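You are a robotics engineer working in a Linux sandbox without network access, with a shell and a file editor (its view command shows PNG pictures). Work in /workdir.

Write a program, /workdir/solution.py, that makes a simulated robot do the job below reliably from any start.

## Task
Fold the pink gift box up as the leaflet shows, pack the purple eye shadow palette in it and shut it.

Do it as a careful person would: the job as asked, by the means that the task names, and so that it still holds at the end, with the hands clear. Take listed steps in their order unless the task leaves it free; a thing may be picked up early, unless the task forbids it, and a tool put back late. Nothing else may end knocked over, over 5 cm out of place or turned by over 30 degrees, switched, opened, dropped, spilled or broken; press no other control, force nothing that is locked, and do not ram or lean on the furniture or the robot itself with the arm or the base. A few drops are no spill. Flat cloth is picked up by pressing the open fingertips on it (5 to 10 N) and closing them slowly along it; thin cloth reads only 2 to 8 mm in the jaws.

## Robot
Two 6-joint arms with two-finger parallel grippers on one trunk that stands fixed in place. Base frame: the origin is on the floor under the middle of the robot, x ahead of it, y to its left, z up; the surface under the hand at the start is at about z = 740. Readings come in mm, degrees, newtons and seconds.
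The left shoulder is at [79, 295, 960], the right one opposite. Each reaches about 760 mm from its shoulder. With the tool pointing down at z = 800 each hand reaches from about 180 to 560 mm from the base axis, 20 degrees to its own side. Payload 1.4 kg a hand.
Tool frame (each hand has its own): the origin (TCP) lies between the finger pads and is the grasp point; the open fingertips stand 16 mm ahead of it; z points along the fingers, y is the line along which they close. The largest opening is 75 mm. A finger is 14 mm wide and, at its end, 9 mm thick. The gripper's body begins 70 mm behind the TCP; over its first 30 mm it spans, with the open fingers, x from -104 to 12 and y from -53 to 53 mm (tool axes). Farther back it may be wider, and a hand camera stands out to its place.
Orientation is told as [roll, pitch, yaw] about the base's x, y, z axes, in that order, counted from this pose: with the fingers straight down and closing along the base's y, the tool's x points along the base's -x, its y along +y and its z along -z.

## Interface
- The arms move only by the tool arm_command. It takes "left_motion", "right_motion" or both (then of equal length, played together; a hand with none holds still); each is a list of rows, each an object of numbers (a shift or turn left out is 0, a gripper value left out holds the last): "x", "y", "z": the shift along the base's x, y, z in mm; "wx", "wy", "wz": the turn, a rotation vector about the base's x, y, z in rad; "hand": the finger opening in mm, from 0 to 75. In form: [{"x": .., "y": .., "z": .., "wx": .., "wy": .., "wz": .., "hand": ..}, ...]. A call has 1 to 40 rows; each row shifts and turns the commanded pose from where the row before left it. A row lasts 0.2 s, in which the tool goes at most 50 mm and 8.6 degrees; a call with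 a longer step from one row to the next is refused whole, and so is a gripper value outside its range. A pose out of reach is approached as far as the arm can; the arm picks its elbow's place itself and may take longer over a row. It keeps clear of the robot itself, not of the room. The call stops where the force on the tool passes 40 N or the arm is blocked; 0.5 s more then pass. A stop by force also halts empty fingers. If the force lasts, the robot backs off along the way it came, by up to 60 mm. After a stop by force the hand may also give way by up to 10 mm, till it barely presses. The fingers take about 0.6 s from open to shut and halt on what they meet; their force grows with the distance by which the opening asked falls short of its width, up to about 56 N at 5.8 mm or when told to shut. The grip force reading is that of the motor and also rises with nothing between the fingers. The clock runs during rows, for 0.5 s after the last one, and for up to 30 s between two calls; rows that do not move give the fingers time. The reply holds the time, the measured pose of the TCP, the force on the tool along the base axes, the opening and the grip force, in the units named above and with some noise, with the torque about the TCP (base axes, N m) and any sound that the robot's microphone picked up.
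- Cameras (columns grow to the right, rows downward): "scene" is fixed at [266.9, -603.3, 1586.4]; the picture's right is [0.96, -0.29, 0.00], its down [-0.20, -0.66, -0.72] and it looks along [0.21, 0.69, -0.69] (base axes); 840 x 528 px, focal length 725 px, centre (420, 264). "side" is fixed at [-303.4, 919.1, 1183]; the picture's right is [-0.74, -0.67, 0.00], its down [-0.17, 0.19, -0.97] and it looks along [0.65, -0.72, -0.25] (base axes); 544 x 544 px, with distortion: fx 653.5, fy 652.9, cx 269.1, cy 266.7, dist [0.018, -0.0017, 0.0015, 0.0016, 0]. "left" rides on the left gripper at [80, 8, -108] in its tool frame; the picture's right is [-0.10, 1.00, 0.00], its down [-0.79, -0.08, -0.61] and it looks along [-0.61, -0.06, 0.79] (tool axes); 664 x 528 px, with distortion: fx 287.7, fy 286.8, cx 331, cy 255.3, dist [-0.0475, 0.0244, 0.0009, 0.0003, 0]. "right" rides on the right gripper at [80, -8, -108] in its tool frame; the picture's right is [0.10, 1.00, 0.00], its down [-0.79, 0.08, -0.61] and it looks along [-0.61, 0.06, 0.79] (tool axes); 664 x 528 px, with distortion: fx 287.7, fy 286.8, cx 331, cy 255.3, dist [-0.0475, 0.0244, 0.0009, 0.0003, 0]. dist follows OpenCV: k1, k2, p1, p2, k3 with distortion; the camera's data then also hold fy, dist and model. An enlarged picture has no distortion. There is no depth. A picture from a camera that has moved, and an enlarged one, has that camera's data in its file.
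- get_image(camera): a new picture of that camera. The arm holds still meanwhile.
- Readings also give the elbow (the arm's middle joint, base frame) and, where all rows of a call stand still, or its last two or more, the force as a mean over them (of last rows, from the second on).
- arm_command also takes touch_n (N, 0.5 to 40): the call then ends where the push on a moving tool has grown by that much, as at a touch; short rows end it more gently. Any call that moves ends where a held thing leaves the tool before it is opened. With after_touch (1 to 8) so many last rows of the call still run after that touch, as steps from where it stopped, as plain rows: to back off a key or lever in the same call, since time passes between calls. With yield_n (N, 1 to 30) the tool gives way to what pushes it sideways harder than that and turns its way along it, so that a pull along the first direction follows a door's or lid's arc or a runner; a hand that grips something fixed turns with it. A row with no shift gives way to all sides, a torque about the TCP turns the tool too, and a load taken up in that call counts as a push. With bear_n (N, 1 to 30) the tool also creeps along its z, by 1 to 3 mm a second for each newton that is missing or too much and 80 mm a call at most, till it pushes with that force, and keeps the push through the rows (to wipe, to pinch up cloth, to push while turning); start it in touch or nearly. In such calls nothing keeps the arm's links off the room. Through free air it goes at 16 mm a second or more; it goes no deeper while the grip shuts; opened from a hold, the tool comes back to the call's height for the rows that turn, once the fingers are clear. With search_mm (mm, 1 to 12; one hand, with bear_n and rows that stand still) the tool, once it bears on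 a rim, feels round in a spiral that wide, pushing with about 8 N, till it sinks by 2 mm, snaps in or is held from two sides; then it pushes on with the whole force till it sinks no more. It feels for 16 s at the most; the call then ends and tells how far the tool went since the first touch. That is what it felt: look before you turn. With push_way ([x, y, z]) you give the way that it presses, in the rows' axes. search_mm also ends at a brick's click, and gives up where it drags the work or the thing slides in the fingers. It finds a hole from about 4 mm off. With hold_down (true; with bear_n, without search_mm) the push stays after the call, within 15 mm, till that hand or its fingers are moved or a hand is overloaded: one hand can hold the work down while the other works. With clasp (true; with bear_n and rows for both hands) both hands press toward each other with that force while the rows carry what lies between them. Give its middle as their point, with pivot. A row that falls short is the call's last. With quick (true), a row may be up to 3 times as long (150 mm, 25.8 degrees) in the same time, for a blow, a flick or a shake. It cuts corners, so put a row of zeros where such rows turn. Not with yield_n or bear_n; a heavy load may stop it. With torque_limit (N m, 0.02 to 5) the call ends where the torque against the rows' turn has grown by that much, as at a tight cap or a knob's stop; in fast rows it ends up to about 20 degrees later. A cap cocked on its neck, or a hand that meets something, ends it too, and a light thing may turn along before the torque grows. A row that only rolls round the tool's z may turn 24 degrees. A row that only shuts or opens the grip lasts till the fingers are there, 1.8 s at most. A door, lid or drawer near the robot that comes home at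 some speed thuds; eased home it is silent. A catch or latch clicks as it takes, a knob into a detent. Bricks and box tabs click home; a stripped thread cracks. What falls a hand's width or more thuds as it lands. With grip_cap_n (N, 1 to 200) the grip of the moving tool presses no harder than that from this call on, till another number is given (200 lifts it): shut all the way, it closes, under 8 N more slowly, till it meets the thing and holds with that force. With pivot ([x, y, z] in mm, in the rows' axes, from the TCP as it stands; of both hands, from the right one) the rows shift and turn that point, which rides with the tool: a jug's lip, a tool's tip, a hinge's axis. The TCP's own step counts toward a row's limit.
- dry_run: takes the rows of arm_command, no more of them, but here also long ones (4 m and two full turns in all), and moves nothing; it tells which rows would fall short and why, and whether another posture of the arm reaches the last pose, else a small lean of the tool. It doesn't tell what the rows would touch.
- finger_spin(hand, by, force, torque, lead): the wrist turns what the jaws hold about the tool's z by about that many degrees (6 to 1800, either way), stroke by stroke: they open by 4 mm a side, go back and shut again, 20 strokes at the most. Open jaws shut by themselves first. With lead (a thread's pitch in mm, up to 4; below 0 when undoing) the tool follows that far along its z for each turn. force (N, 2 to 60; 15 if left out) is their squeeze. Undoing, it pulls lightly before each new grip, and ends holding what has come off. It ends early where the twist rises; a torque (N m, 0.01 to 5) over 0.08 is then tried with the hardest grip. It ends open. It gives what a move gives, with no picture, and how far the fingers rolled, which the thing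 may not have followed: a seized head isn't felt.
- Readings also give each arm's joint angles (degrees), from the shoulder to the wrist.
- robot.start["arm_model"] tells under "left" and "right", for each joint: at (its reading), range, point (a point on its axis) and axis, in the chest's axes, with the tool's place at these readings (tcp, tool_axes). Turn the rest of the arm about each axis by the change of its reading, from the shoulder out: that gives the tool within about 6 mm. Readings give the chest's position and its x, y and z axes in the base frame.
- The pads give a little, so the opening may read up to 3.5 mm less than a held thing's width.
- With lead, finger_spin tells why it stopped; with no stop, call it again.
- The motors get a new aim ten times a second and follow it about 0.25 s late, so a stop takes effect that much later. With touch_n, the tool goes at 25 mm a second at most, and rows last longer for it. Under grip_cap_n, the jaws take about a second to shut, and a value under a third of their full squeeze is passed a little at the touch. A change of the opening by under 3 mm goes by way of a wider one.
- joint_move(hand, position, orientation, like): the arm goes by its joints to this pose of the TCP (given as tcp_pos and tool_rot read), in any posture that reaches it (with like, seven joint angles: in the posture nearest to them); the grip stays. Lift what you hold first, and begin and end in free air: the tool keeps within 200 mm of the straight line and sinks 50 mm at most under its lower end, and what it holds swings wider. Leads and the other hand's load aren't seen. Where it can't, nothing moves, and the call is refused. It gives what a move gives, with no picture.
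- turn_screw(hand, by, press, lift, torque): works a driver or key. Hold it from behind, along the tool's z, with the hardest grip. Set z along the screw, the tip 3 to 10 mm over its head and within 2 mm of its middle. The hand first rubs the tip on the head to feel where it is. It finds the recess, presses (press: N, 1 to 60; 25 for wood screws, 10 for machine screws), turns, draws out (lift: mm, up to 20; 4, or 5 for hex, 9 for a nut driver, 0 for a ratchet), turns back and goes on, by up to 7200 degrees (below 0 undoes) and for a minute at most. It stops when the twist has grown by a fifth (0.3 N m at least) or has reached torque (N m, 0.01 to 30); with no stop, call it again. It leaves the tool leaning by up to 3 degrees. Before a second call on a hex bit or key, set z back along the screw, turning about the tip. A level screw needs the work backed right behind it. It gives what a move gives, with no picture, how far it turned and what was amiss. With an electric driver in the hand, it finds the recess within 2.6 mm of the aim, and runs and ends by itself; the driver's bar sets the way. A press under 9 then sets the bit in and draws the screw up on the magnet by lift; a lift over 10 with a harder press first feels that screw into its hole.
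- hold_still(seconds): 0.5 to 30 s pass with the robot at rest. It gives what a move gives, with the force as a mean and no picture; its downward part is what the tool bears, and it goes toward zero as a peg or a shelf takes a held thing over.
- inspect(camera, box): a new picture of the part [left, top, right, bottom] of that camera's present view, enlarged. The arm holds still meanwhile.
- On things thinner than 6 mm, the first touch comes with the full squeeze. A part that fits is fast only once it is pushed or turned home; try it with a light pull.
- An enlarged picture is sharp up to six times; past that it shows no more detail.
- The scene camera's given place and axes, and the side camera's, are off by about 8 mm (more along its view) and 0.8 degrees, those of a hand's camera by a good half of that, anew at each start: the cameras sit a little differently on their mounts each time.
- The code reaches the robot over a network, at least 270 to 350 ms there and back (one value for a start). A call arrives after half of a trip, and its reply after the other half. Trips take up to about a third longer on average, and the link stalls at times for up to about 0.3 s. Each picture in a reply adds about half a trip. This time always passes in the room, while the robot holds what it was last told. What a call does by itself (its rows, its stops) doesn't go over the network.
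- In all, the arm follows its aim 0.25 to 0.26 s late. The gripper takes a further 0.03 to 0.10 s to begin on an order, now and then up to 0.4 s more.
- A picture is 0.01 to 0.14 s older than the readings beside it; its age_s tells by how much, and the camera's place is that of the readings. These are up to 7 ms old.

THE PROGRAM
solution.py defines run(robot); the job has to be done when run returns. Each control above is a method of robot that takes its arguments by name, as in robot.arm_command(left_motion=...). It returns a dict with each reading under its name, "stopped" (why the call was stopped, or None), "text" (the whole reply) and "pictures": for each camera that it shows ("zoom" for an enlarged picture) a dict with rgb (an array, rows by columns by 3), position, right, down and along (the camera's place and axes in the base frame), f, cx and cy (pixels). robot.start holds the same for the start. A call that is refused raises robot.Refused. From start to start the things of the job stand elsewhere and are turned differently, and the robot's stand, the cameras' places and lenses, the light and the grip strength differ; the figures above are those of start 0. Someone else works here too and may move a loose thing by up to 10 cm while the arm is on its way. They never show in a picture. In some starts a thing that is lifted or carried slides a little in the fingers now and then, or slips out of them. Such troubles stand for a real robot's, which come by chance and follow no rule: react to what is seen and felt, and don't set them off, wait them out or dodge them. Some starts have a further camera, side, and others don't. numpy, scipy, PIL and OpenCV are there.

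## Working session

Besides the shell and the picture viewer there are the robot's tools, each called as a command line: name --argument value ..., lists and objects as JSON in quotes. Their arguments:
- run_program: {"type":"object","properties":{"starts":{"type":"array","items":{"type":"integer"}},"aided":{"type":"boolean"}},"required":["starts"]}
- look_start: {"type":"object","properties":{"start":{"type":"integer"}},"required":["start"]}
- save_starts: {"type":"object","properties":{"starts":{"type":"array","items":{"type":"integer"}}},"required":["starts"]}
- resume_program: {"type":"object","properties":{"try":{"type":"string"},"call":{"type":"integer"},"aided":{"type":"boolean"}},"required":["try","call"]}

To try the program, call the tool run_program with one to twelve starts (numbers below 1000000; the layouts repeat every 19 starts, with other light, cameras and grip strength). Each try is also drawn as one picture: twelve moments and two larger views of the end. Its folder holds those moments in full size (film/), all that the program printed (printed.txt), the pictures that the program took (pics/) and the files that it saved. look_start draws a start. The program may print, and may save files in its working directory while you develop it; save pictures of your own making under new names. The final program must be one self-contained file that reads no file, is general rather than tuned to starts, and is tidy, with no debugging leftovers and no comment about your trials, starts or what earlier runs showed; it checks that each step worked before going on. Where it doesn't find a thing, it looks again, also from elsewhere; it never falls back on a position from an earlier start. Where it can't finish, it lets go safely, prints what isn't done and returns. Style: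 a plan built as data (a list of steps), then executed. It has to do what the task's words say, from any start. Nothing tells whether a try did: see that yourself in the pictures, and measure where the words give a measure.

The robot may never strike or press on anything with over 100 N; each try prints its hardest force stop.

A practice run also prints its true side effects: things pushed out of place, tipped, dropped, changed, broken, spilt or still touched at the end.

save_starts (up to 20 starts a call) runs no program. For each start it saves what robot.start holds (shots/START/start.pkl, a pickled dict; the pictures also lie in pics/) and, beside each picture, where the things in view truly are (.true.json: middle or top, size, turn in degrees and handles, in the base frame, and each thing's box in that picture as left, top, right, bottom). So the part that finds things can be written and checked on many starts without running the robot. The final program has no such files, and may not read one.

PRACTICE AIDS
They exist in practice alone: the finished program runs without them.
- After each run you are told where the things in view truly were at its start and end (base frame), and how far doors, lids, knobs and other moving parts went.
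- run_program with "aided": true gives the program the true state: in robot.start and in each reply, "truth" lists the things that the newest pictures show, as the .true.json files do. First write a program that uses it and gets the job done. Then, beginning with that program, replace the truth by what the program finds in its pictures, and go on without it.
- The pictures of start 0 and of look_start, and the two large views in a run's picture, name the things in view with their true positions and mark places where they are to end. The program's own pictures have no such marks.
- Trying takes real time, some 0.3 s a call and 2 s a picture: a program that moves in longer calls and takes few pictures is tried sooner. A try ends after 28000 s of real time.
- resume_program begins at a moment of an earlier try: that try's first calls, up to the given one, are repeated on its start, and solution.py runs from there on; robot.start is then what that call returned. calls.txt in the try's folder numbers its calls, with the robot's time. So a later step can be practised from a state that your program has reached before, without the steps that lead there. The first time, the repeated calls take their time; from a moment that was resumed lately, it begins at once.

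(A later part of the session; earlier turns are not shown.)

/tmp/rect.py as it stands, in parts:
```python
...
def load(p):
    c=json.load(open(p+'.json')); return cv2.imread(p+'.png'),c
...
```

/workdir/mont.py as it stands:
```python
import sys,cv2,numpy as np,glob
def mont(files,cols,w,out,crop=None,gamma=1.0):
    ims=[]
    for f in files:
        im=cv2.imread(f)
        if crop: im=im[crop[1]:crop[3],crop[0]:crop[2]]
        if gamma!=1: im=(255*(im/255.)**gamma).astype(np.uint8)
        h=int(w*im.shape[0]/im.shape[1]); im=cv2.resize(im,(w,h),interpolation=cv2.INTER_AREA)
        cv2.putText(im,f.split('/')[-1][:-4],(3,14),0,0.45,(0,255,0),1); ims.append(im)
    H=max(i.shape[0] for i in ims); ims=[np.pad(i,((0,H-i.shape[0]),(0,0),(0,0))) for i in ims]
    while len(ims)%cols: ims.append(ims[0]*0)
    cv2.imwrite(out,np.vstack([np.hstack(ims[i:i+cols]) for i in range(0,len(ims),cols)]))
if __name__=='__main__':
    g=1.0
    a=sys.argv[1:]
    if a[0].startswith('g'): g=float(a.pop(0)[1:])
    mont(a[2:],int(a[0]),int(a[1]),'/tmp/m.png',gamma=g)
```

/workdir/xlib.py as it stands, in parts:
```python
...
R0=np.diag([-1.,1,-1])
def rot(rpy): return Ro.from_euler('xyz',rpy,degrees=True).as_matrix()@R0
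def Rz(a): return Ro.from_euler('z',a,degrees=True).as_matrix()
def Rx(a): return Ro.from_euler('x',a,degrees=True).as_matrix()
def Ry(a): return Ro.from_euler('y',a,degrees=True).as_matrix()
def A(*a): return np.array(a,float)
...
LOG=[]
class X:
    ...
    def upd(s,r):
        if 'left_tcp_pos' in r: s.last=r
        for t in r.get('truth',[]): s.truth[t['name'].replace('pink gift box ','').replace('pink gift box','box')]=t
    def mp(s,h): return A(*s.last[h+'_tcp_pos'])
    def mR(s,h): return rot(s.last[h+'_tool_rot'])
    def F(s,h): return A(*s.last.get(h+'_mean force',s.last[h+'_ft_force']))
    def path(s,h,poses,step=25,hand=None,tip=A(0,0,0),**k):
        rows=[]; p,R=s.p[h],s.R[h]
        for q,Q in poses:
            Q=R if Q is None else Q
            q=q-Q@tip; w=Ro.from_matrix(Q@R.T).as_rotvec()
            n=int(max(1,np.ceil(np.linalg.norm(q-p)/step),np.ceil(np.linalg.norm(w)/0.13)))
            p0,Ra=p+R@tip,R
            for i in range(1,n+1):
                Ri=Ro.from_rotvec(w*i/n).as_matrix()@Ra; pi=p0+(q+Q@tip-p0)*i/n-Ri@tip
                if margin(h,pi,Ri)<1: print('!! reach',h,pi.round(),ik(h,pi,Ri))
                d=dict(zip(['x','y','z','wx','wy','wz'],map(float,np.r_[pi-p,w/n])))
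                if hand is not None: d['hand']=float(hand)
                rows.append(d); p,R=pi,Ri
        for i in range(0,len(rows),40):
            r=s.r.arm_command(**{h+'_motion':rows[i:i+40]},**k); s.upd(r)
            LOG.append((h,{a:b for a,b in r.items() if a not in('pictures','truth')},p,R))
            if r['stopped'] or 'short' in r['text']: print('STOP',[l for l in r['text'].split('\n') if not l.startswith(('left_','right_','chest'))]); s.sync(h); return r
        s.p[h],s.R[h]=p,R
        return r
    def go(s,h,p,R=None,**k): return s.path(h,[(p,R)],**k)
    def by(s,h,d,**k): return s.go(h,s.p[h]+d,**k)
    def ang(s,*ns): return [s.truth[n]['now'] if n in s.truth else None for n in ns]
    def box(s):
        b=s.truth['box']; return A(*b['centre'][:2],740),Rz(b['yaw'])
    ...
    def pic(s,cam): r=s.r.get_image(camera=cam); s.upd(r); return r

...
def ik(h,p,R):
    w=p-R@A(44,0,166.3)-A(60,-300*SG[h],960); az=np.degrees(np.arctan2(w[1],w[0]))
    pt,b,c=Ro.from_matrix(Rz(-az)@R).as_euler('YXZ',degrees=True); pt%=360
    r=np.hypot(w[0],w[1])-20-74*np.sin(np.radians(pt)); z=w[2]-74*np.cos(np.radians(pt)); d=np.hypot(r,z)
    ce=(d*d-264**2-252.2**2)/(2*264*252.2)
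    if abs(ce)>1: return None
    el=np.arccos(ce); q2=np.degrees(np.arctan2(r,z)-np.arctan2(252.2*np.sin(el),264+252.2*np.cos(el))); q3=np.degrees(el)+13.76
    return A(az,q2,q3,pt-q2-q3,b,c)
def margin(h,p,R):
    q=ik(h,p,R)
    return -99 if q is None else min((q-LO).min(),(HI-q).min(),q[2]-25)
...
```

run_program --starts '[7]' --aided true

```text
start 7: the program ran to its end; ended at 97 s after 59 calls; force stops 0; side effects: gift box is still touched; picture: runs/005_start7/film.png
truly, at the start (base frame, mm): pink gift box middle [373.0, 186.0, 741.0], turned -96.0 degrees; purple eye shadow palette middle [352.0, -36.0, 749.0], turned 166.0 degrees; pink gift box inside top [374.0, 186.0, 743.0], turned -96.0 degrees; pink gift box right front ear middle [283.0, 97.0, 741.0], turned to -0.0 degrees (shut 90.0, open 0.0); pink gift box right side middle [363.0, 88.0, 741.0], turned to -0.0 degrees (shut 90.0, open 0.0); pink gift box left front ear middle [303.0, 292.0, 741.0], turned to -0.0 degrees (shut 90.0, open 0.0); pink gift box front wall middle [295.0, 194.0, 741.0], turned to -0.0 degrees (shut 90.0, open 0.0); pink gift box wall top middle [270.0, 197.0, 741.0], turned to -0.0 degrees (shut 90.0, open 0.0); pink gift box left side middle [383.0, 284.0, 741.0], turned to -0.0 degrees (shut 90.0, open 0.0); pink gift box inner wall middle [246.0, 199.0, 741.0], turned to 0.0 degrees (shut 90.0, open 0.0); pink gift box right back ear middle [440.0, 81.0, 741.0], turned to 0.0 degrees (shut 90.0, open 0.0); pink gift box left back ear middle [460.0, 275.0, 741.0], turned to 0.0 degrees (shut 90.0, open 0.0); pink gift box back wall middle [451.0, 178.0, 741.0], turned to -0.0 degrees (shut 90.0, open 0.0); pink gift box right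 lid wing middle [517.0, 83.0, 741.0], turned to 0.0 degrees (shut 90.0, open 0.0); pink gift box left lid wing middle [535.0, 257.0, 741.0], turned to 0.0 degrees (shut 90.0, open 0.0); folded lilac t-shirt middle [369.0, -284.0, 769.0], turned -89.0 degrees
truly, at the end (base frame, mm): pink gift box middle [373.0, 186.0, 741.0], turned -96.0 degrees; purple eye shadow palette middle [352.0, -36.0, 749.0], turned 166.0 degrees; pink gift box inside top [374.0, 185.0, 743.0], turned -96.0 degrees; pink gift box right side middle [363.0, 88.0, 742.0], turned to 0.0 degrees (shut 90.0, open 0.0); pink gift box left side middle [383.0, 283.0, 742.0], turned to 0.1 degrees (shut 90.0, open 0.0); pink gift box right front ear middle [283.0, 96.0, 742.0], turned to -0.0 degrees (shut 90.0, open 0.0); pink gift box left back ear middle [460.0, 275.0, 742.0], turned to 0.1 degrees (shut 90.0, open 0.0); pink gift box right back ear middle [440.0, 80.0, 742.0], turned to 0.0 degrees (shut 90.0, open 0.0); pink gift box back wall middle [451.0, 178.0, 741.0], turned to 0.1 degrees (shut 90.0, open 0.0); pink gift box left front ear middle [303.0, 291.0, 742.0], turned to -0.0 degrees (shut 90.0, open 0.0); pink gift box front wall middle [295.0, 194.0, 742.0], turned to 0.0 degrees (shut 90.0, open 0.0); pink gift box wall top middle [270.0, 196.0, 742.0], turned to -0.0 degrees (shut 90.0, open 0.0); pink gift box inner wall middle [246.0, 199.0, 742.0], turned to -0.0 degrees (shut 90.0, open 0.0); pink gift box left lid wing middle [535.0, 257.0, 741.0], turned to 0.0 degrees (shut 90.0, open 0.0); pink gift box lid middle [523.0, 170.0, 742.0], turned to -0.1 degrees (shut 90.0, open 0.0); pink gift box right lid wing middle [517.0, 83.0, 742.0], turned to -0.0 degrees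 (shut 90.0, open 0.0)
truly, parts that move: pink gift box right front ear turns from 90 (shut) to 0 (open) degrees: -0 at the start, -0 to -0 on the way, -0 at the end; pink gift box right side turns from 90 (shut) to 0 (open) degrees: -0 at the start, -0 to -0 on the way, 0 at the end; pink gift box left front ear turns from 90 (shut) to 0 (open) degrees: -0 at the start, -0 to -0 on the way, -0 at the end; pink gift box front wall turns from 90 (shut) to 0 (open) degrees: -0 at the start, -0 to -0 on the way, 0 at the end; pink gift box wall top turns from 90 (shut) to 0 (open) degrees: -0 at the start, -0 to -0 on the way, -0 at the end; pink gift box left side turns from 90 (shut) to 0 (open) degrees: -0 at the start, -0 to 0.1 on the way, 0.1 at the end; pink gift box inner wall turns from 90 (shut) to 0 (open) degrees: 0 at the start, 0 to 0 on the way, -0 at the end; pink gift box right back ear turns from 90 (shut) to 0 (open) degrees: 0 at the start, 0 to 0 on the way, 0 at the end
110.1  -1.5   7.6] cmd [103.  -0.  12.] F [-2.3  2.4 -1. ] [-0.0, -0.0] [373.0, 186.0]
Rup 32.2 tip [105.9   0.7  12.1] cmd [103.  -0.  16.] F [-1.8  1.6 -1.5] [-0.0, -0.0] [373.0, 186.0]
fold 37.5 tip [96.2  1.1 19.7] cmd [96. -0. 18.] F [ 2.  -1.9 -0.1] [-0.0, -0.0] [373.0, 186.0]
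 back 38.8 tip [106.6  -2.2  21.9] cmd [106.   0.  25.] F [-3.3  1.3 -0.7] [-0.0, -0.0] [373.0, 186.0]
 free 40.3 tip [126.1  -0.5  14.5] cmd [125.  -0.  18.] F [-2.5  1.9 -0.8] [-0.0, -0.0] [373.0, 186.0]
 free 43.2 tip [126.2  -0.7  13.5] cmd [125.  -0.  18.] F [-1.7  1.2 -0.6] [-0.0, -0.0] [373.0, 186.0]
fold 46.4 tip [77.1 -0.1 27.6] cmd [77. -0. 25.] F [-1.6  1.1  0.4] [-0.0, -0.0] [373.0, 186.0]
 back 47.8 tip [87.  -2.7 22.2] cmd [87.  0. 25.] F [-4.2  2.8 -0.6] [-0.0, -0.0] [373.0, 186.0]
 free 49.8 tip [125.6  -1.1  22.3] cmd [125.  -0.  25.] F [-3.6  4.3 -0.4] [-0.0, -0.0] [373.0, 186.0]
 free 52.7 tip [125.6  -1.4  22. ] cmd [125.  -0.  25.] F [-2.1  1.1 -0.4] [-0.0, -0.0] [373.0, 186.0]
fold 56.2 tip [60.4 -0.1 27.2] cmd [60. -0. 25.] F [ 8.1 -5.8  0.5] [-0.0, -0.0] [373.0, 186.0]
 back 57.5 tip [70.2 -2.6 21.6] cmd [70.  0. 25.] F [-9.1  6.7 -1.3] [-0.0, -0.0] [373.0, 186.0]
 free 59.7 tip [125.3  -0.8  22.4] cmd [125.  -0.  25.] F [-5.6  3.9 -2.2] [-0.0, -0.0] [373.0, 186.0]
 free 62.6 tip [125.4  -1.1  21.9] cmd [125.  -0.  25.] F [-2.   1.4 -0.6] [-0.0, -0.0] [373.0, 186.0]
!! reach right [371. 168. 780.] [50.21519341 79.16926485 23.8144847  64.46129693 -8.27490952 57.1270258 ]
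fold 66.5 tip [62.6 -6.2  9.6] cmd [50.  0. 15.] F [ 0.8  1.  -0.1] [-0.0, -0.0] [373.0, 186.0]
 back 67.8 tip [59.2 -1.3 24.4] cmd [60. -0. 25.] F [ 6.1 -4.6  0.5] [-0.0, -0.0] [373.0, 186.0]
 free 70.5 tip [126.5  -2.6  12.6] cmd [125.  -0.  15.] F [-3.4  2.5 -0.4] [-0.0, -0.0] [373.0, 186.0]
 free 73.4 tip [126.6  -2.7  12.4] cmd [125.  -0.  15.] F [-1.8  1.1 -0.4] [-0.0, -0.0] [373.0, 186.0]
!! reach right [371. 170. 772.] [50.33121465 81.30942915 21.28504328 64.83412973 -8.24967304 57.24145685]
fold 77.4 tip [63.4 -8.3 -1.7] cmd [48.  0.  7.] F [ 1.3 -0.5 -1.6] [-0.0, -0.0] [373.0, 186.0]
 back 79.0 tip [60.9 -2.5 19.6] cmd [58. -0. 25.] F [ 3.3 -1.  -2.4] [0.0, -0.0] [373.0, 186.0]
 free 81.6 tip [128.2  -2.3  13. ] cmd [125.  -0.  15.] F [-4.2  3.8 -0.6] [0.0, -0.0] [373.0, 186.0]
 free 84.6 tip [128.4  -2.5  12.6] cmd [125.  -0.  15.] F [-1.8  1.3 -0.5] [0.0, -0.0] [373.0, 186.0]
 free 96.7 tip [128.5  -2.4  12.8] cmd [125.  -0.  15.] F [-1.6  1.  -0.5] [0.0, -0.0] [373.0, 186.0]
```

```bash
cd /workdir; head -26 runs/005_start7/printed.txt | cut -c1-100; ls runs/005_start7/ runs/005_start7/pics; python3 mont.py g0.7 3 560 $(ls runs/005_start7/pics/*.png | grep -v 000_)
```

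```text
L above 2.8 tip [-44.8   0.2  31.2] cmd [-45.   0.  30.] F [ 1.1 -1.1  1. ] [-0.0, -0.0] [373.0, 186
L 3.9 tip [-44.3   2.2  13.5] cmd [-45.   0.  12.] F [ 1.  -0.1  1.2] [-0.0, -0.0] [373.0, 186.0]
L 4.9 tip [-44.9   2.9   8.4] cmd [-45.   0.   0.] F [-0.5 -0.4  5.2] [-0.0, -0.0] [373.0, 186.0]
L 6.0 tip [-44.4   3.    6.2] cmd [-45.   0. -16.] F [-1.1 -2.9 14.1] [-0.0, -0.0] [373.0, 186.0]
R 10.8 tip [133.   -0.6  13.7] cmd [135.  -0.  12.] F [-1.   0.9  0.6] [-0.0, -0.0] [373.0, 186.0]
R 11.9 tip [133.4   0.4  10.5] cmd [135.  -0.   8.] F [-0.6 -0.6  0.4] [-0.0, -0.0] [373.0, 186.0]
R 13.0 tip [134.2  -0.2   7. ] cmd [135.  -0.   5.] F [-0.4 -0.1  0.9] [-0.0, -0.0] [373.0, 186.0]
R 14.0 tip [133.7   0.2   5. ] cmd [135.  -0.   2.] F [0.6 0.1 0.3] [-0.0, -0.0] [373.0, 186.0]
R 15.1 tip [1.341e+02 1.000e-01 2.100e+00] cmd [135.  -0.   0.] F [ 3.9 -3.7  2.7] [-0.0, -0.0] [373
Rin 16.8 tip [131.8  -1.3   2.5] cmd [128.   0.   0.] F [ 2.3 -1.3  1.3] [-0.0, -0.0] [373.0, 186.0]
Rin 17.9 tip [127.    0.4   3.1] cmd [124.  -0.   0.] F [ 2.2 -0.5  0.5] [-0.0, -0.0] [373.0, 186.0]
Rin 18.9 tip [122.6   0.9   2.9] cmd [121.   0.   0.] F [ 2.  -1.4  0. ] [-0.0, -0.0] [373.0, 186.0]
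Rin 20.1 tip [119.8   1.6   2.6] cmd [118.  -0.   0.] F [ 1.5 -1.   2. ] [-0.0, -0.0] [373.0, 186.0]
Rin 21.1 tip [119.5   1.4   2.4] cmd [115.   0.   0.] F [ 4.9 -3.1  3.4] [-0.0, -0.0] [373.0, 186.0]
Rin 22.4 tip [119.3   1.5   2.6] cmd [112.  -0.   0.] F [ 3.6 -1.2  1.4] [-0.0, -0.0] [373.0, 186.0]
Rin 23.4 tip [118.9   1.4   3.5] cmd [109.  -0.   0.] F [ 4.  -1.5 -1.1] [-0.0, -0.0] [373.0, 186.0]
Rin 24.5 tip [118.9   1.4   2.5] cmd [106.   0.   0.] F [ 5.1 -1.2  2.4] [-0.0, -0.0] [373.0, 186.0]
Rin 25.6 tip [118.8   1.3   2.5] cmd [103.  -0.   0.] F [ 7.9 -4.6  3.3] [-0.0, -0.0] [373.0, 186.0]
Rup 27.8 tip [118.6   1.3   3.1] cmd [103.  -0.   3.] F [ 2.7 -0.   2.4] [-0.0, -0.0] [373.0, 186.0]
Rup 28.9 tip [118.6   1.1   3.2] cmd [103.  -0.   6.] F [3.3 0.4 0.3] [-0.0, -0.0] [373.0, 186.0]
Rup 30.0 tip [113.7  -0.3   5.4] cmd [103.  -0.   9.] F [2.3 1.3 0.2] [-0.0, -0.0] [373.0, 186.0]
Rup 31.1 tip [110.1  -1.5   7.6] cmd [103.  -0.  12.] F [-2.3  2.4 -1. ] [-0.0, -0.0] [373.0, 186.0]
Rup 32.2 tip [105.9   0.7  12.1] cmd [103.  -0.  16.] F [-1.8  1.6 -1.5] [-0.0, -0.0] [373.0, 186.0]
fold 37.5 tip [96.2  1.1 19.7] cmd [96. -0. 18.] F [ 2.  -1.9 -0.1] [-0.0, -0.0] [373.0, 186.0]
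 back 38.8 tip [106.6  -2.2  21.9] cmd [106.   0.  25.] F [-3.3  1.3 -0.7] [-0.0, -0.0] [373.0, 186.
 free 40.3 tip [126.1  -0.5  14.5] cmd [125.  -0.  18.] F [-2.5  1.9 -0.8] [-0.0, -0.0] [373.0, 186.
runs/005_start7/:
calls.txt
film
film.png
log.pkl
pics
printed.txt
solution.py

runs/005_start7/pics:
000_left.json
000_left.png
000_right.json
000_right.png
000_scene.json
000_scene.png
000_side.json
000_side.png
014_right.json
014_right.png
026_right.json
026_right.png
027_zoom.json
027_zoom.png
034_right.json
034_right.png
071_right.json
071_right.png
072_scene.json
072_scene.png
```

View /tmp/m.png

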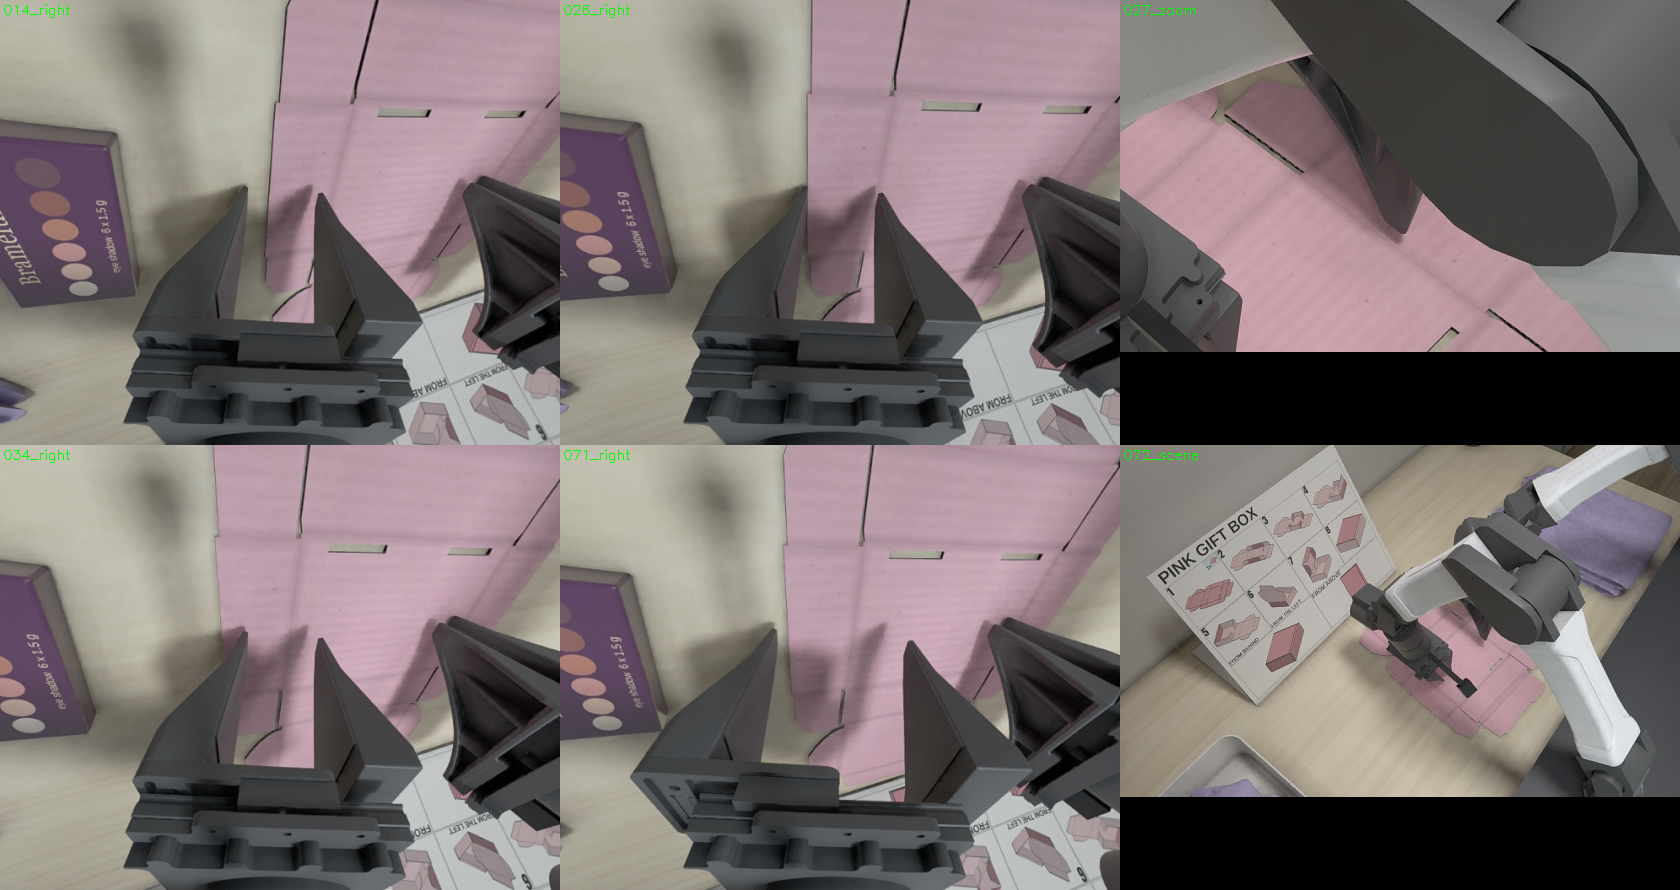

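```bash
cd /workdir
cat > solution.py <<'EOF'
import sys; sys.path.insert(0,'/workdir')
from xlib import *
np.set_printoptions(suppress=True,precision=1)
def run(robot):
    x=X(robot); c,B=x.box(); W=lambda *p: c+B@A(*p)
    def show(tag,h,tip):
        t=B.T@(x.mp(h)+x.mR(h)@tip-c); tc=B.T@(x.p[h]+x.R[h]@tip-c)
        print(tag,'tip %.1f %.1f cmd %.0f %.0f'%(t[0],t[2],tc[0],tc[2]),'F %.0f %.0f'%tuple((B.T@x.F(h))[[0,2]]),x.ang('right side','left side'),x.truth['right side']['centre'][2],x.truth['box']['centre'][1])
    T=A(0,0,16)
    RL=B@Ry(-20)@Rz(90)@R0
    x.go('left',W(-60,0,30),RL,tip=T,hand=0)
    x.go('left',W(-60,0,-18),tip=T); show('L','left',T)
    TR=A(0,-37.5,16)
    ok=False
    for tilt,push in ((15,40),(30,40),(45,40),(8,60)):
        RR=B@Ry(tilt)@Rz(90)@R0
        x.go('right',W(130,0,60),RR,tip=TR,hand=75)
        x.path('right',[(W(130,0,10),None),(W(130,0,-6),None)],tip=TR); show('down%d'%tilt,'right',TR)
        x.go('right',W(120-push,0,-6),tip=TR,step=8); show('in','right',TR)
        for z in (0,6,12,18,24):
            x.go('right',W(120-push,0,z),tip=TR,step=3); show('up','right',TR)
            if x.ang('right side')[0]>3: ok=True; break
            if (B.T@(x.mp('right')+x.mR('right')@TR-c))[0]<105: break
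        if ok: break
        x.by('right',A(0,0,30))
    x.pic('right')
    if ok:
      for u,z in ((96,18),(77,25),(62,25),(55,15)):
        x.go('right',W(u,0,z),tip=TR,step=8); show('fold','right',TR)
        x.path('right',[(W(u+10,0,max(z,25)),None),(W(120,0,max(z,15)),None)],tip=TR,step=8); show(' free','right',TR)
        x.upd(robot.hold_still(seconds=2)); show(' free','right',TR)
      x.pic('right'); x.pic('scene')
      x.upd(robot.hold_still(seconds=10)); show(' free','right',TR)
    pickle.dump(LOG,open('log.pkl','wb'))
EOF
```

```text
(no output)
```

run_program --starts '[7]' --aided true

```text
start 7: the program ran to its end; ended at 57 s after 37 calls; force stops 0; side effects: gift box is still touched; gift box right side is still touched; picture: runs/006_start7/film.png
truly, at the start (base frame, mm): pink gift box middle [373.0, 186.0, 741.0], turned -96.0 degrees; purple eye shadow palette middle [352.0, -36.0, 749.0], turned 166.0 degrees; pink gift box inside top [374.0, 186.0, 743.0], turned -96.0 degrees; pink gift box right front ear middle [283.0, 97.0, 741.0], turned to -0.0 degrees (shut 90.0, open 0.0); pink gift box right side middle [363.0, 88.0, 741.0], turned to -0.0 degrees (shut 90.0, open 0.0); pink gift box left front ear middle [303.0, 292.0, 741.0], turned to -0.0 degrees (shut 90.0, open 0.0); pink gift box front wall middle [295.0, 194.0, 741.0], turned to -0.0 degrees (shut 90.0, open 0.0); pink gift box wall top middle [270.0, 197.0, 741.0], turned to -0.0 degrees (shut 90.0, open 0.0); pink gift box left side middle [383.0, 284.0, 741.0], turned to -0.0 degrees (shut 90.0, open 0.0); pink gift box inner wall middle [246.0, 199.0, 741.0], turned to 0.0 degrees (shut 90.0, open 0.0); pink gift box right back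 ear middle [440.0, 81.0, 741.0], turned to 0.0 degrees (shut 90.0, open 0.0); pink gift box left back ear middle [460.0, 275.0, 741.0], turned to 0.0 degrees (shut 90.0, open 0.0); pink gift box back wall middle [451.0, 178.0, 741.0], turned to -0.0 degrees (shut 90.0, open 0.0); pink gift box right lid wing middle [517.0, 83.0, 741.0], turned to 0.0 degrees (shut 90.0, open 0.0); pink gift box left lid wing middle [535.0, 257.0, 741.0], turned to 0.0 degrees (shut 90.0, open 0.0); folded lilac t-shirt middle [369.0, -284.0, 769.0], turned -89.0 degrees
truly, at the end (base frame, mm): pink gift box middle [372.0, 187.0, 742.0], turned -96.0 degrees; purple eye shadow palette middle [352.0, -36.0, 749.0], turned 166.0 degrees; pink gift box inside top [374.0, 187.0, 744.0], turned -96.0 degrees; pink gift box right side middle [361.0, 90.0, 745.0], turned to 4.4 degrees (shut 90.0, open 0.0); pink gift box left side middle [383.0, 285.0, 741.0], turned to 0.6 degrees (shut 90.0, open 0.0); pink gift box right back ear middle [439.0, 81.0, 745.0], turned to 0.1 degrees (shut 90.0, open 0.0); pink gift box left back ear middle [460.0, 276.0, 742.0], turned to 0.1 degrees (shut 90.0, open 0.0); pink gift box right front ear middle [282.0, 99.0, 745.0], turned to 0.0 degrees (shut 90.0, open 0.0); pink gift box left front ear middle [303.0, 293.0, 742.0], turned to 0.0 degrees (shut 90.0, open 0.0); pink gift box back wall middle [450.0, 179.0, 742.0], turned to 0.3 degrees (shut 90.0, open 0.0); pink gift box front wall middle [294.0, 196.0, 742.0], turned to 0.0 degrees (shut 90.0, open 0.0); pink gift box wall top middle [270.0, 198.0, 742.0], turned to -0.0 degrees (shut 90.0, open 0.0); pink gift box inner wall middle [245.0, 201.0, 742.0], turned to -0.0 degrees (shut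 90.0, open 0.0); pink gift box left lid wing middle [535.0, 257.0, 742.0], turned to 0.0 degrees (shut 90.0, open 0.0); pink gift box right lid wing middle [515.0, 83.0, 743.0], turned to -0.0 degrees (shut 90.0, open 0.0); pink gift box lid middle [523.0, 171.0, 743.0], turned to -0.0 degrees (shut 90.0, open 0.0)
truly, parts that move: pink gift box right front ear turns from 90 (shut) to 0 (open) degrees: -0 at the start, -0 to -0 on the way, 0 at the end; pink gift box right side turns from 90 (shut) to 0 (open) degrees: -0 at the start, -0 to 4.4 on the way, 4.4 at the end; pink gift box left front ear turns from 90 (shut) to 0 (open) degrees: -0 at the start, -0 to -0 on the way, 0 at the end; pink gift box front wall turns from 90 (shut) to 0 (open) degrees: -0 at the start, -0 to -0 on the way, 0 at the end; pink gift box wall top turns from 90 (shut) to 0 (open) degrees: -0 at the start, -0 to -0 on the way, -0 at the end; pink gift box left side turns from 90 (shut) to 0 (open) degrees: -0 at the start, -0 to 0.6 on the way, 0.6 at the end; pink gift box inner wall turns from 90 (shut) to 0 (open) degrees: 0 at the start, 0 to 0 on the way, -0 at the end; pink gift box right back ear turns from 90 (shut) to 0 (open) degrees: 0 at the start, 0 to 0.1 on the way, 0.1 at the end
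he arm can't take that pose from this posture; short by 3.0 mm and 0.0 degrees)", "right joints allow a turn about the tool's z of: [60.0, 0.0]"]
up tip 121.7 5.6 cmd 122 6 F 7 5 [2.1, 0.1] 742.0 187.0
!! reach right [360. 106. 762.] None
!! reach right [361. 108. 762.] None
!! reach right [361. 111. 763.] None
!! reach right [362. 114. 763.] None
!! reach right [362. 117. 764.] None
!! reach right [363. 119. 764.] None
!! reach right [364. 122. 765.] None
!! reach right [364. 125. 766.] None
!! reach right [365. 128. 766.] None
!! reach right [365. 131. 767.] None
!! reach right [366. 133. 767.] None
!! reach right [366. 136. 768.] None
!! reach right [367. 139. 768.] None
!! reach right [367. 142. 769.] None
!! reach right [368. 144. 770.] None
!! reach right [368. 147. 770.] None
!! reach right [369. 150. 771.] None
!! reach right [369. 153. 771.] None
!! reach right [370. 155. 772.] None
!! reach right [370. 158. 772.] None
!! reach right [371. 161. 773.] None
!! reach right [371. 164. 774.] None
STOP ['clock: 53.3', "right hand out of reach, approached as far as the arm can: row 2 (row 2: the arm can't take that pose from this posture; short by 4.0 mm and 0.0 degrees)", "right joints allow a turn about the tool's z of: [60.0, 0.0]"]
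up tip 122.1 6.1 cmd 122 6 F 8 4 [2.8, 0.1] 743.0 187.0
!! reach right [360. 105. 762.] None
!! reach right [360. 108. 763.] None
!! reach right [361. 111. 764.] None
!! reach right [362. 114. 765.] None
!! reach right [362. 117. 765.] None
!! reach right [363. 119. 766.] None
!! reach right [363. 122. 767.] None
!! reach right [364. 125. 768.] None
!! reach right [364. 128. 769.] None
!! reach right [365. 131. 770.] None
!! reach right [365. 133. 770.] None
!! reach right [366. 136. 771.] None
!! reach right [366. 139. 772.] None
!! reach right [367. 142. 773.] None
!! reach right [367. 144. 774.] None
!! reach right [368. 147. 774.] None
!! reach right [369. 150. 775.] None
!! reach right [369. 153. 776.] None
!! reach right [370. 156. 777.] None
!! reach right [370. 158. 778.] None
!! reach right [371. 161. 778.] None
!! reach right [371. 164. 779.] None
STOP ['clock: 54.6', "right hand out of reach, approached as far as the arm can: row 2 (row 2: the arm can't take that pose from this posture; short by 5.0 mm and 0.0 degrees)", "right joints allow a turn about the tool's z of: [60.0, 0.0]"]
up tip 121.9 6.1 cmd 122 6 F 9 5 [2.8, 0.1] 743.0 187.0
!! reach right [359. 103. 776.] None
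!! reach right [359. 103. 791.] None
```

```bash
cd /workdir; grep -v -E '^(!!|STOP)' runs/006_start7/printed.txt; python3 mont.py g0.6 1 900 $(ls runs/006_start7/pics/*.png | grep -v 000_)
```

```text
L tip -58.9 2.6 cmd -60 -18 F -1 13 [-0.0, 0.1] 742.0 186.0
down15 tip 129.2 2.9 cmd 130 -6 F 1 4 [-0.0, 0.1] 742.0 186.0
in tip 118.3 3.6 cmd 80 -6 F 8 6 [-0.0, 0.1] 742.0 186.0
up tip 118.0 4.4 cmd 80 0 F 5 4 [-0.0, 0.1] 742.0 186.0
up tip 117.5 4.9 cmd 80 6 F 2 -1 [-0.0, 0.1] 742.0 186.0
up tip 105.2 7.6 cmd 80 12 F 4 1 [-0.0, 0.1] 741.0 186.0
up tip 83.1 14.1 cmd 80 18 F 0 0 [-0.0, 0.1] 742.0 186.0
down30 tip 129.6 2.2 cmd 130 -6 F 2 5 [-0.0, 0.1] 742.0 186.0
in tip 122.6 3.1 cmd 80 -6 F 12 10 [-0.0, 0.1] 742.0 186.0
up tip 111.2 4.1 cmd 80 0 F 8 5 [-0.0, 0.1] 741.0 186.0
up tip 111.1 4.5 cmd 80 6 F 7 4 [-0.0, 0.1] 741.0 186.0
up tip 111.0 4.8 cmd 80 12 F 6 3 [-0.0, 0.1] 741.0 186.0
up tip 93.4 11.9 cmd 80 18 F 3 -0 [-0.0, 0.1] 742.0 186.0
down45 tip 129.3 1.7 cmd 130 -6 F 3 4 [-0.0, 0.1] 742.0 186.0
in tip 110.0 2.7 cmd 80 -6 F 16 13 [-0.0, 0.1] 742.0 186.0
up tip 110.0 3.0 cmd 80 0 F 14 11 [-0.0, 0.1] 742.0 186.0
up tip 110.1 3.2 cmd 80 6 F 13 10 [-0.0, 0.1] 742.0 186.0
up tip 110.2 3.6 cmd 80 12 F 8 4 [-0.0, 0.1] 742.0 186.0
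up tip 109.9 3.7 cmd 80 18 F 10 2 [-0.0, 0.1] 742.0 186.0
up tip 109.7 4.3 cmd 80 24 F 5 0 [-0.0, 0.1] 742.0 186.0
down8 tip 130.3 3.0 cmd 130 -6 F 4 3 [-0.0, 0.1] 742.0 186.0
in tip 125.8 0.1 cmd 126 0 F 6 4 [1.4, 0.1] 742.0 187.0
up tip 119.7 5.2 cmd 120 5 F 3 6 [0.9, 0.1] 742.0 187.0
up tip 115.0 11.8 cmd 115 12 F 7 7 [1.8, 0.1] 742.0 187.0
up tip 121.7 5.6 cmd 122 6 F 7 5 [2.1, 0.1] 742.0 187.0
up tip 122.1 6.1 cmd 122 6 F 8 4 [2.8, 0.1] 743.0 187.0
up tip 121.9 6.1 cmd 122 6 F 9 5 [2.8, 0.1] 743.0 187.0
```

View /tmp/m.png

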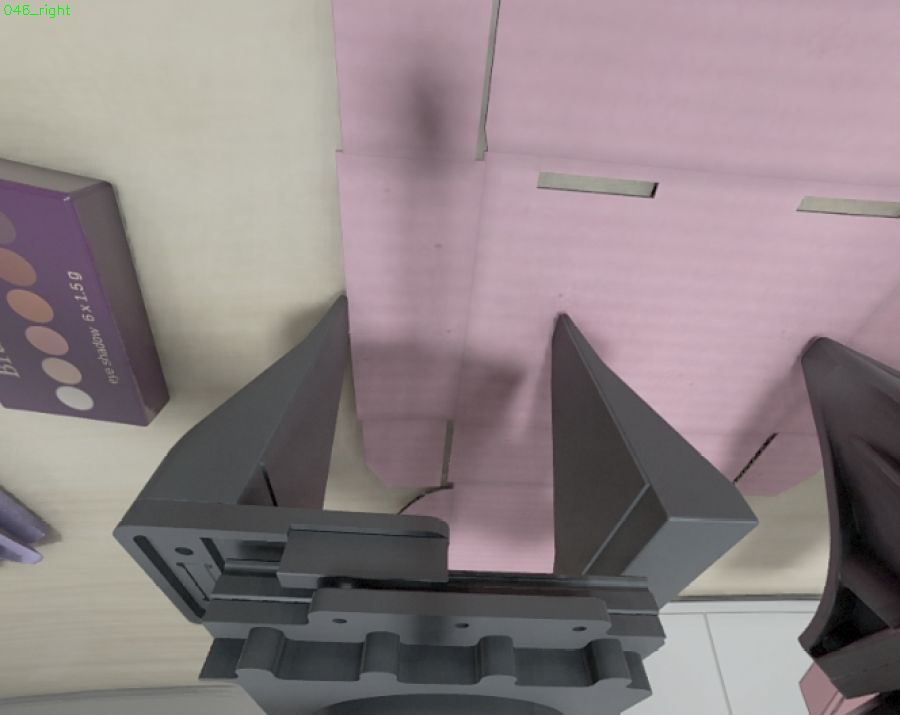

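```bash
cd /workdir
cat > /tmp/col.py <<'EOF'
import json,glob,pickle,numpy as np,cv2
import sys; sys.path.insert(0,'/workdir')
from xlib import *
def truth(s):
    T={}
    for f in glob.glob(f'shots/{s}/pics/*.true.json'):
        for t in json.load(open(f))['things']: T[t['name']]=t
    return T
def pr(c,P):
    d=P-A(*c['position']); z=d@A(*c['along']); x=d@A(*c['right'])/z; y=d@A(*c['down'])/z
    k=c.get('dist',[0]*5); r2=x*x+y*y; f=1+k[0]*r2+k[1]*r2*r2
    return np.stack([c['cx']+c['f']*x*f,c['cy']+c.get('fy',c['f'])*y*f],-1)
for s in range(0,19,2):
    st=pickle.load(open(f'shots/{s}/start.pkl','rb')); T=truth(s); b=T['pink gift box']; B=Rz(b['yaw']); c=A(*b['centre'])
    out=[]
    for cam in ('scene','left'):
        pic=st['pictures'][cam]; im=pic['rgb'].astype(float)+1
        def samp(P):
            uv=pr(pic,P).round().astype(int); ok=(uv[:,0]>=0)&(uv[:,1]>=0)&(uv[:,0]<im.shape[1])&(uv[:,1]<im.shape[0]); v=im[uv[ok,1],uv[ok,0]]; v=v[v.max(1)>70]
            if not len(v): return None
            L=np.log(v); return np.median(v,0).round().astype(int).tolist(), round(float(np.median(L[:,0]-L[:,1])),2),round(float(np.median(L[:,2]-L[:,1])),2)
        rs=np.random.RandomState(0)
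        out.append((samp(c+(rs.uniform([-60,-120,0],[60,200,0],(300,3)))@B.T),samp(c+(rs.uniform([135,-120,0],[150,200,0],(300,3))*np.c_[rs.choice([-1,1],300),np.ones((300,2))])@B.T)))
    print(s,out)
print({k:v for k,v in st['pictures']['left'].items() if k!='rgb'})
for s in range(0,19,3):
    st=pickle.load(open(f'shots/{s}/start.pkl','rb'))
    for h in ('left','right'):
        p=st['pictures'][h]; R=rot(st[h+'_tool_rot']); print(h,p['rgb'].shape,p['f'],p['cx'],p['cy'],p.get('dist'),(R.T@(A(*p['position'])-st[h+'_tcp_pos'])).round(1),(R.T@p['along']).round(3),(R.T@p['right']).round(3))
    p=st['pictures']['scene']; print('  scene',p['rgb'].shape,p['f'],p.get('dist'))
EOF
python3 /tmp/col.py
```

```text
0 [(([185, 127, 126], 0.38, 0.0), ([185, 159, 124], 0.16, -0.24)), (([178, 134, 144], 0.28, 0.07), ([173, 164, 137], 0.06, -0.17))]
2 [(([188, 137, 141], 0.31, 0.03), ([173, 156, 126], 0.1, -0.21)), (([184, 134, 140], 0.31, 0.04), ([168, 152, 123], 0.1, -0.2))]
4 [(([199, 143, 151], 0.33, 0.06), ([204, 185, 156], 0.1, -0.17)), (([139, 100, 108], 0.32, 0.08), ([173, 160, 138], 0.08, -0.15))]
6 [(([168, 122, 129], 0.32, 0.05), ([154, 142, 119], 0.1, -0.19)), (([163, 118, 123], 0.34, 0.04), ([152, 138, 112], 0.11, -0.2))]
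8 [(([186, 136, 144], 0.32, 0.06), ([188, 171, 145], 0.09, -0.17)), (([203, 152, 164], 0.29, 0.07), ([212, 197, 168], 0.07, -0.15))]
10 [(([198, 138, 143], 0.36, 0.03), ([203, 178, 146], 0.13, -0.19)), (([176, 129, 137], 0.31, 0.05), ([175, 160, 132], 0.09, -0.18))]
12 [(([177, 131, 144], 0.3, 0.09), ([182, 170, 150], 0.07, -0.13)), (([178, 130, 138], 0.33, 0.08), ([179, 162, 139], 0.1, -0.16))]
14 [(([153, 117, 128], 0.27, 0.09), ([175, 169, 146], 0.04, -0.15)), (([125, 86, 93], 0.36, 0.07), ([190, 171, 146], 0.11, -0.16))]
16 [(([157, 110, 116], 0.35, 0.05), ([173, 154, 129], 0.12, -0.18)), (([166, 125, 135], 0.29, 0.08), ([184, 175, 150], 0.05, -0.16))]
18 [(([165, 124, 134], 0.29, 0.08), ([167, 156, 135], 0.06, -0.15)), (([160, 119, 132], 0.3, 0.1), ([162, 142, 130], 0.08, -0.13))]
{'position': array([ 180.6,  466.5, 1117.4]), 'right': array([0.0919, 0.9957, 0.0121]), 'down': array([ 0.7868, -0.0801,  0.6119]), 'along': array([ 0.6103, -0.0467, -0.7908]), 'f': 287.7, 'cx': 331.0, 'cy': 255.3, 'fy': 286.8, 'dist': array([-0.0475,  0.0244,  0.0009,  0.0003,  0.    ]), 'model': 'radial', 'age_s': 0.039}
left (528, 664, 3) 287.7 331.0 255.3 [-0.0475  0.0244  0.0009  0.0003  0.    ] [  78.9    7.5 -108. ] [-0.609 -0.06   0.791] [-0.098  0.995 -0.   ]
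right (528, 664, 3) 287.7 331.0 255.3 [-0.0475  0.0244  0.0009  0.0003  0.    ] [  80.3   -8.6 -108.2] [-0.61   0.061  0.79 ] [ 0.098  0.995 -0.001]
  scene (528, 840, 3) 725.3 None
left (528, 664, 3) 287.7 331.0 255.3 [-0.0475  0.0244  0.0009  0.0003  0.    ] [  79.5    6.7 -107.9] [-0.607 -0.06   0.792] [-0.099  0.995 -0.   ]
right (528, 664, 3) 287.7 331.0 255.3 [-0.0475  0.0244  0.0009  0.0003  0.    ] [  80.6   -7.6 -108.3] [-0.608  0.059  0.792] [0.097 0.995 0.   ]
  scene (528, 840, 3) 725.3 None
left (528, 664, 3) 287.7 331.0 255.3 [-0.0475  0.0244  0.0009  0.0003  0.    ] [  81.     7.  -107.8] [-0.608 -0.061  0.791] [-0.098  0.995  0.001]
right (528, 664, 3) 287.7 331.0 255.3 [-0.0475  0.0244  0.0009  0.0003  0.    ] [  79.5   -6.9 -108.3] [-0.609  0.059  0.791] [ 0.096  0.995 -0.   ]
  scene (528, 840, 3) 716.4 None
left (528, 664, 3) 287.7 331.0 255.3 [-0.0475  0.0244  0.0009  0.0003  0.    ] [  81.     7.3 -107.7] [-0.609 -0.061  0.791] [-0.097  0.995  0.002]
right (528, 664, 3) 287.7 331.0 255.3 [-0.0475  0.0244  0.0009  0.0003  0.    ] [  79.7   -7.  -108.1] [-0.609  0.058  0.791] [0.097 0.995 0.001]
  scene (528, 840, 3) 725.3 None
left (528, 664, 3) 287.7 331.0 255.3 [-0.0475  0.0244  0.0009  0.0003  0.    ] [  78.2    8.6 -107.8] [-0.61  -0.059  0.79 ] [-0.097  0.995 -0.001]
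right (528, 664, 3) 287.7 331.0 255.3 [-0.0475  0.0244  0.0009  0.0003  0.    ] [  79.9   -8.6 -108.3] [-0.609  0.06   0.791] [ 0.097  0.995 -0.001]
  scene (528, 840, 3) 676.9 None
left (528, 664, 3) 287.7 331.0 255.3 [-0.0475  0.0244  0.0009  0.0003  0.    ] [  79.4    6.8 -107.6] [-0.61 -0.06  0.79] [-0.097  0.995 -0.   ]
right (528, 664, 3) 287.7 331.0 255.3 [-0.0475  0.0244  0.0009  0.0003  0.    ] [  80.8   -7.5 -108.1] [-0.61   0.059  0.79 ] [0.098 0.995 0.001]
  scene (528, 840, 3) 725.3 None
left (528, 664, 3) 287.7 331.0 255.3 [-0.0475  0.0244  0.0009  0.0003  0.    ] [  80.6    9.1 -107.8] [-0.609 -0.06   0.791] [-0.097  0.995  0.   ]
right (528, 664, 3) 287.7 331.0 255.3 [-0.0475  0.0244  0.0009  0.0003  0.    ] [  79.    -7.6 -108.6] [-0.609  0.061  0.791] [ 0.098  0.995 -0.001]
  scene (528, 840, 3) 493.5 None
```

```bash
cd /workdir
sed -i "s/if margin(h,pi,Ri)<1: print('!! reach',h,pi.round(),ik(h,pi,Ri))/if margin(h,pi,Ri)<1 and i==n: print('!! reach',h,pi.round())/" xlib.py
cat > solution.py <<'EOF'
import sys; sys.path.insert(0,'/workdir')
from xlib import *
def run(robot):
    x=X(robot); c,B=x.box(); W=lambda *p: c+B@A(*p)
    rs=np.random.RandomState(1); D=[]
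    T=A(0,0,16)
    park={'left':A(270,330,950),'right':A(270,-330,950)}
    for h in park: x.go(h,park[h],R0,step=40)
    def shot(h,tag):
        r=x.pic(h); D.append((h,tag,{k:v for k,v in x.last.items() if k.startswith(h)},r['pictures'][h],x.p[h],x.R[h],dict(x.truth['box'])))
    for h in ('left','right'):
        shot(h,'park'); n=0
        while n<14:
            p=A(rs.uniform(300,430),rs.uniform(-60,120),rs.uniform(775,860))
            R=Rx(rs.uniform(-35,35))@Ry(rs.uniform(-30,15))@Rz(rs.uniform(-110,110))@R0
            if margin(h,p-R@T,R)<6 or (p+R@A(80,0,-124))[2]<830 or (p+R@A(80,0,-124))[0]<230: continue
            if abs(ik(h,p-R@T,R)[5]-ik(h,x.p[h],x.R[h])[5])>150: continue
            x.go(h,p,R,tip=T,step=40,hand=75); shot(h,'free'); n+=1
        if h=='left':
            base=Rz(-40)@R0; p=A(360,60,743)
            for ax,a in [('x',0),('x',8),('x',20),('x',35),('x',50),('x',-20),('x',-45),('y',10),('y',25),('y',38),('y',-12),('y',-30)]:
                R=base@(Rx(a) if ax=='x' else Ry(a))
                if margin(h,p-R@T,R)<2: print('skip',ax,a); continue
                x.go(h,p+A(0,0,25),R,tip=T,hand=0); x.go(h,p-A(0,0,9),R,tip=T,step=10); shot(h,('press',ax,a)); x.by(h,A(0,0,34))
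        x.go(h,park[h],R0,step=40)
    pickle.dump((D,LOG),open('cal.pkl','wb'))
EOF
```

```text
(no output)
```

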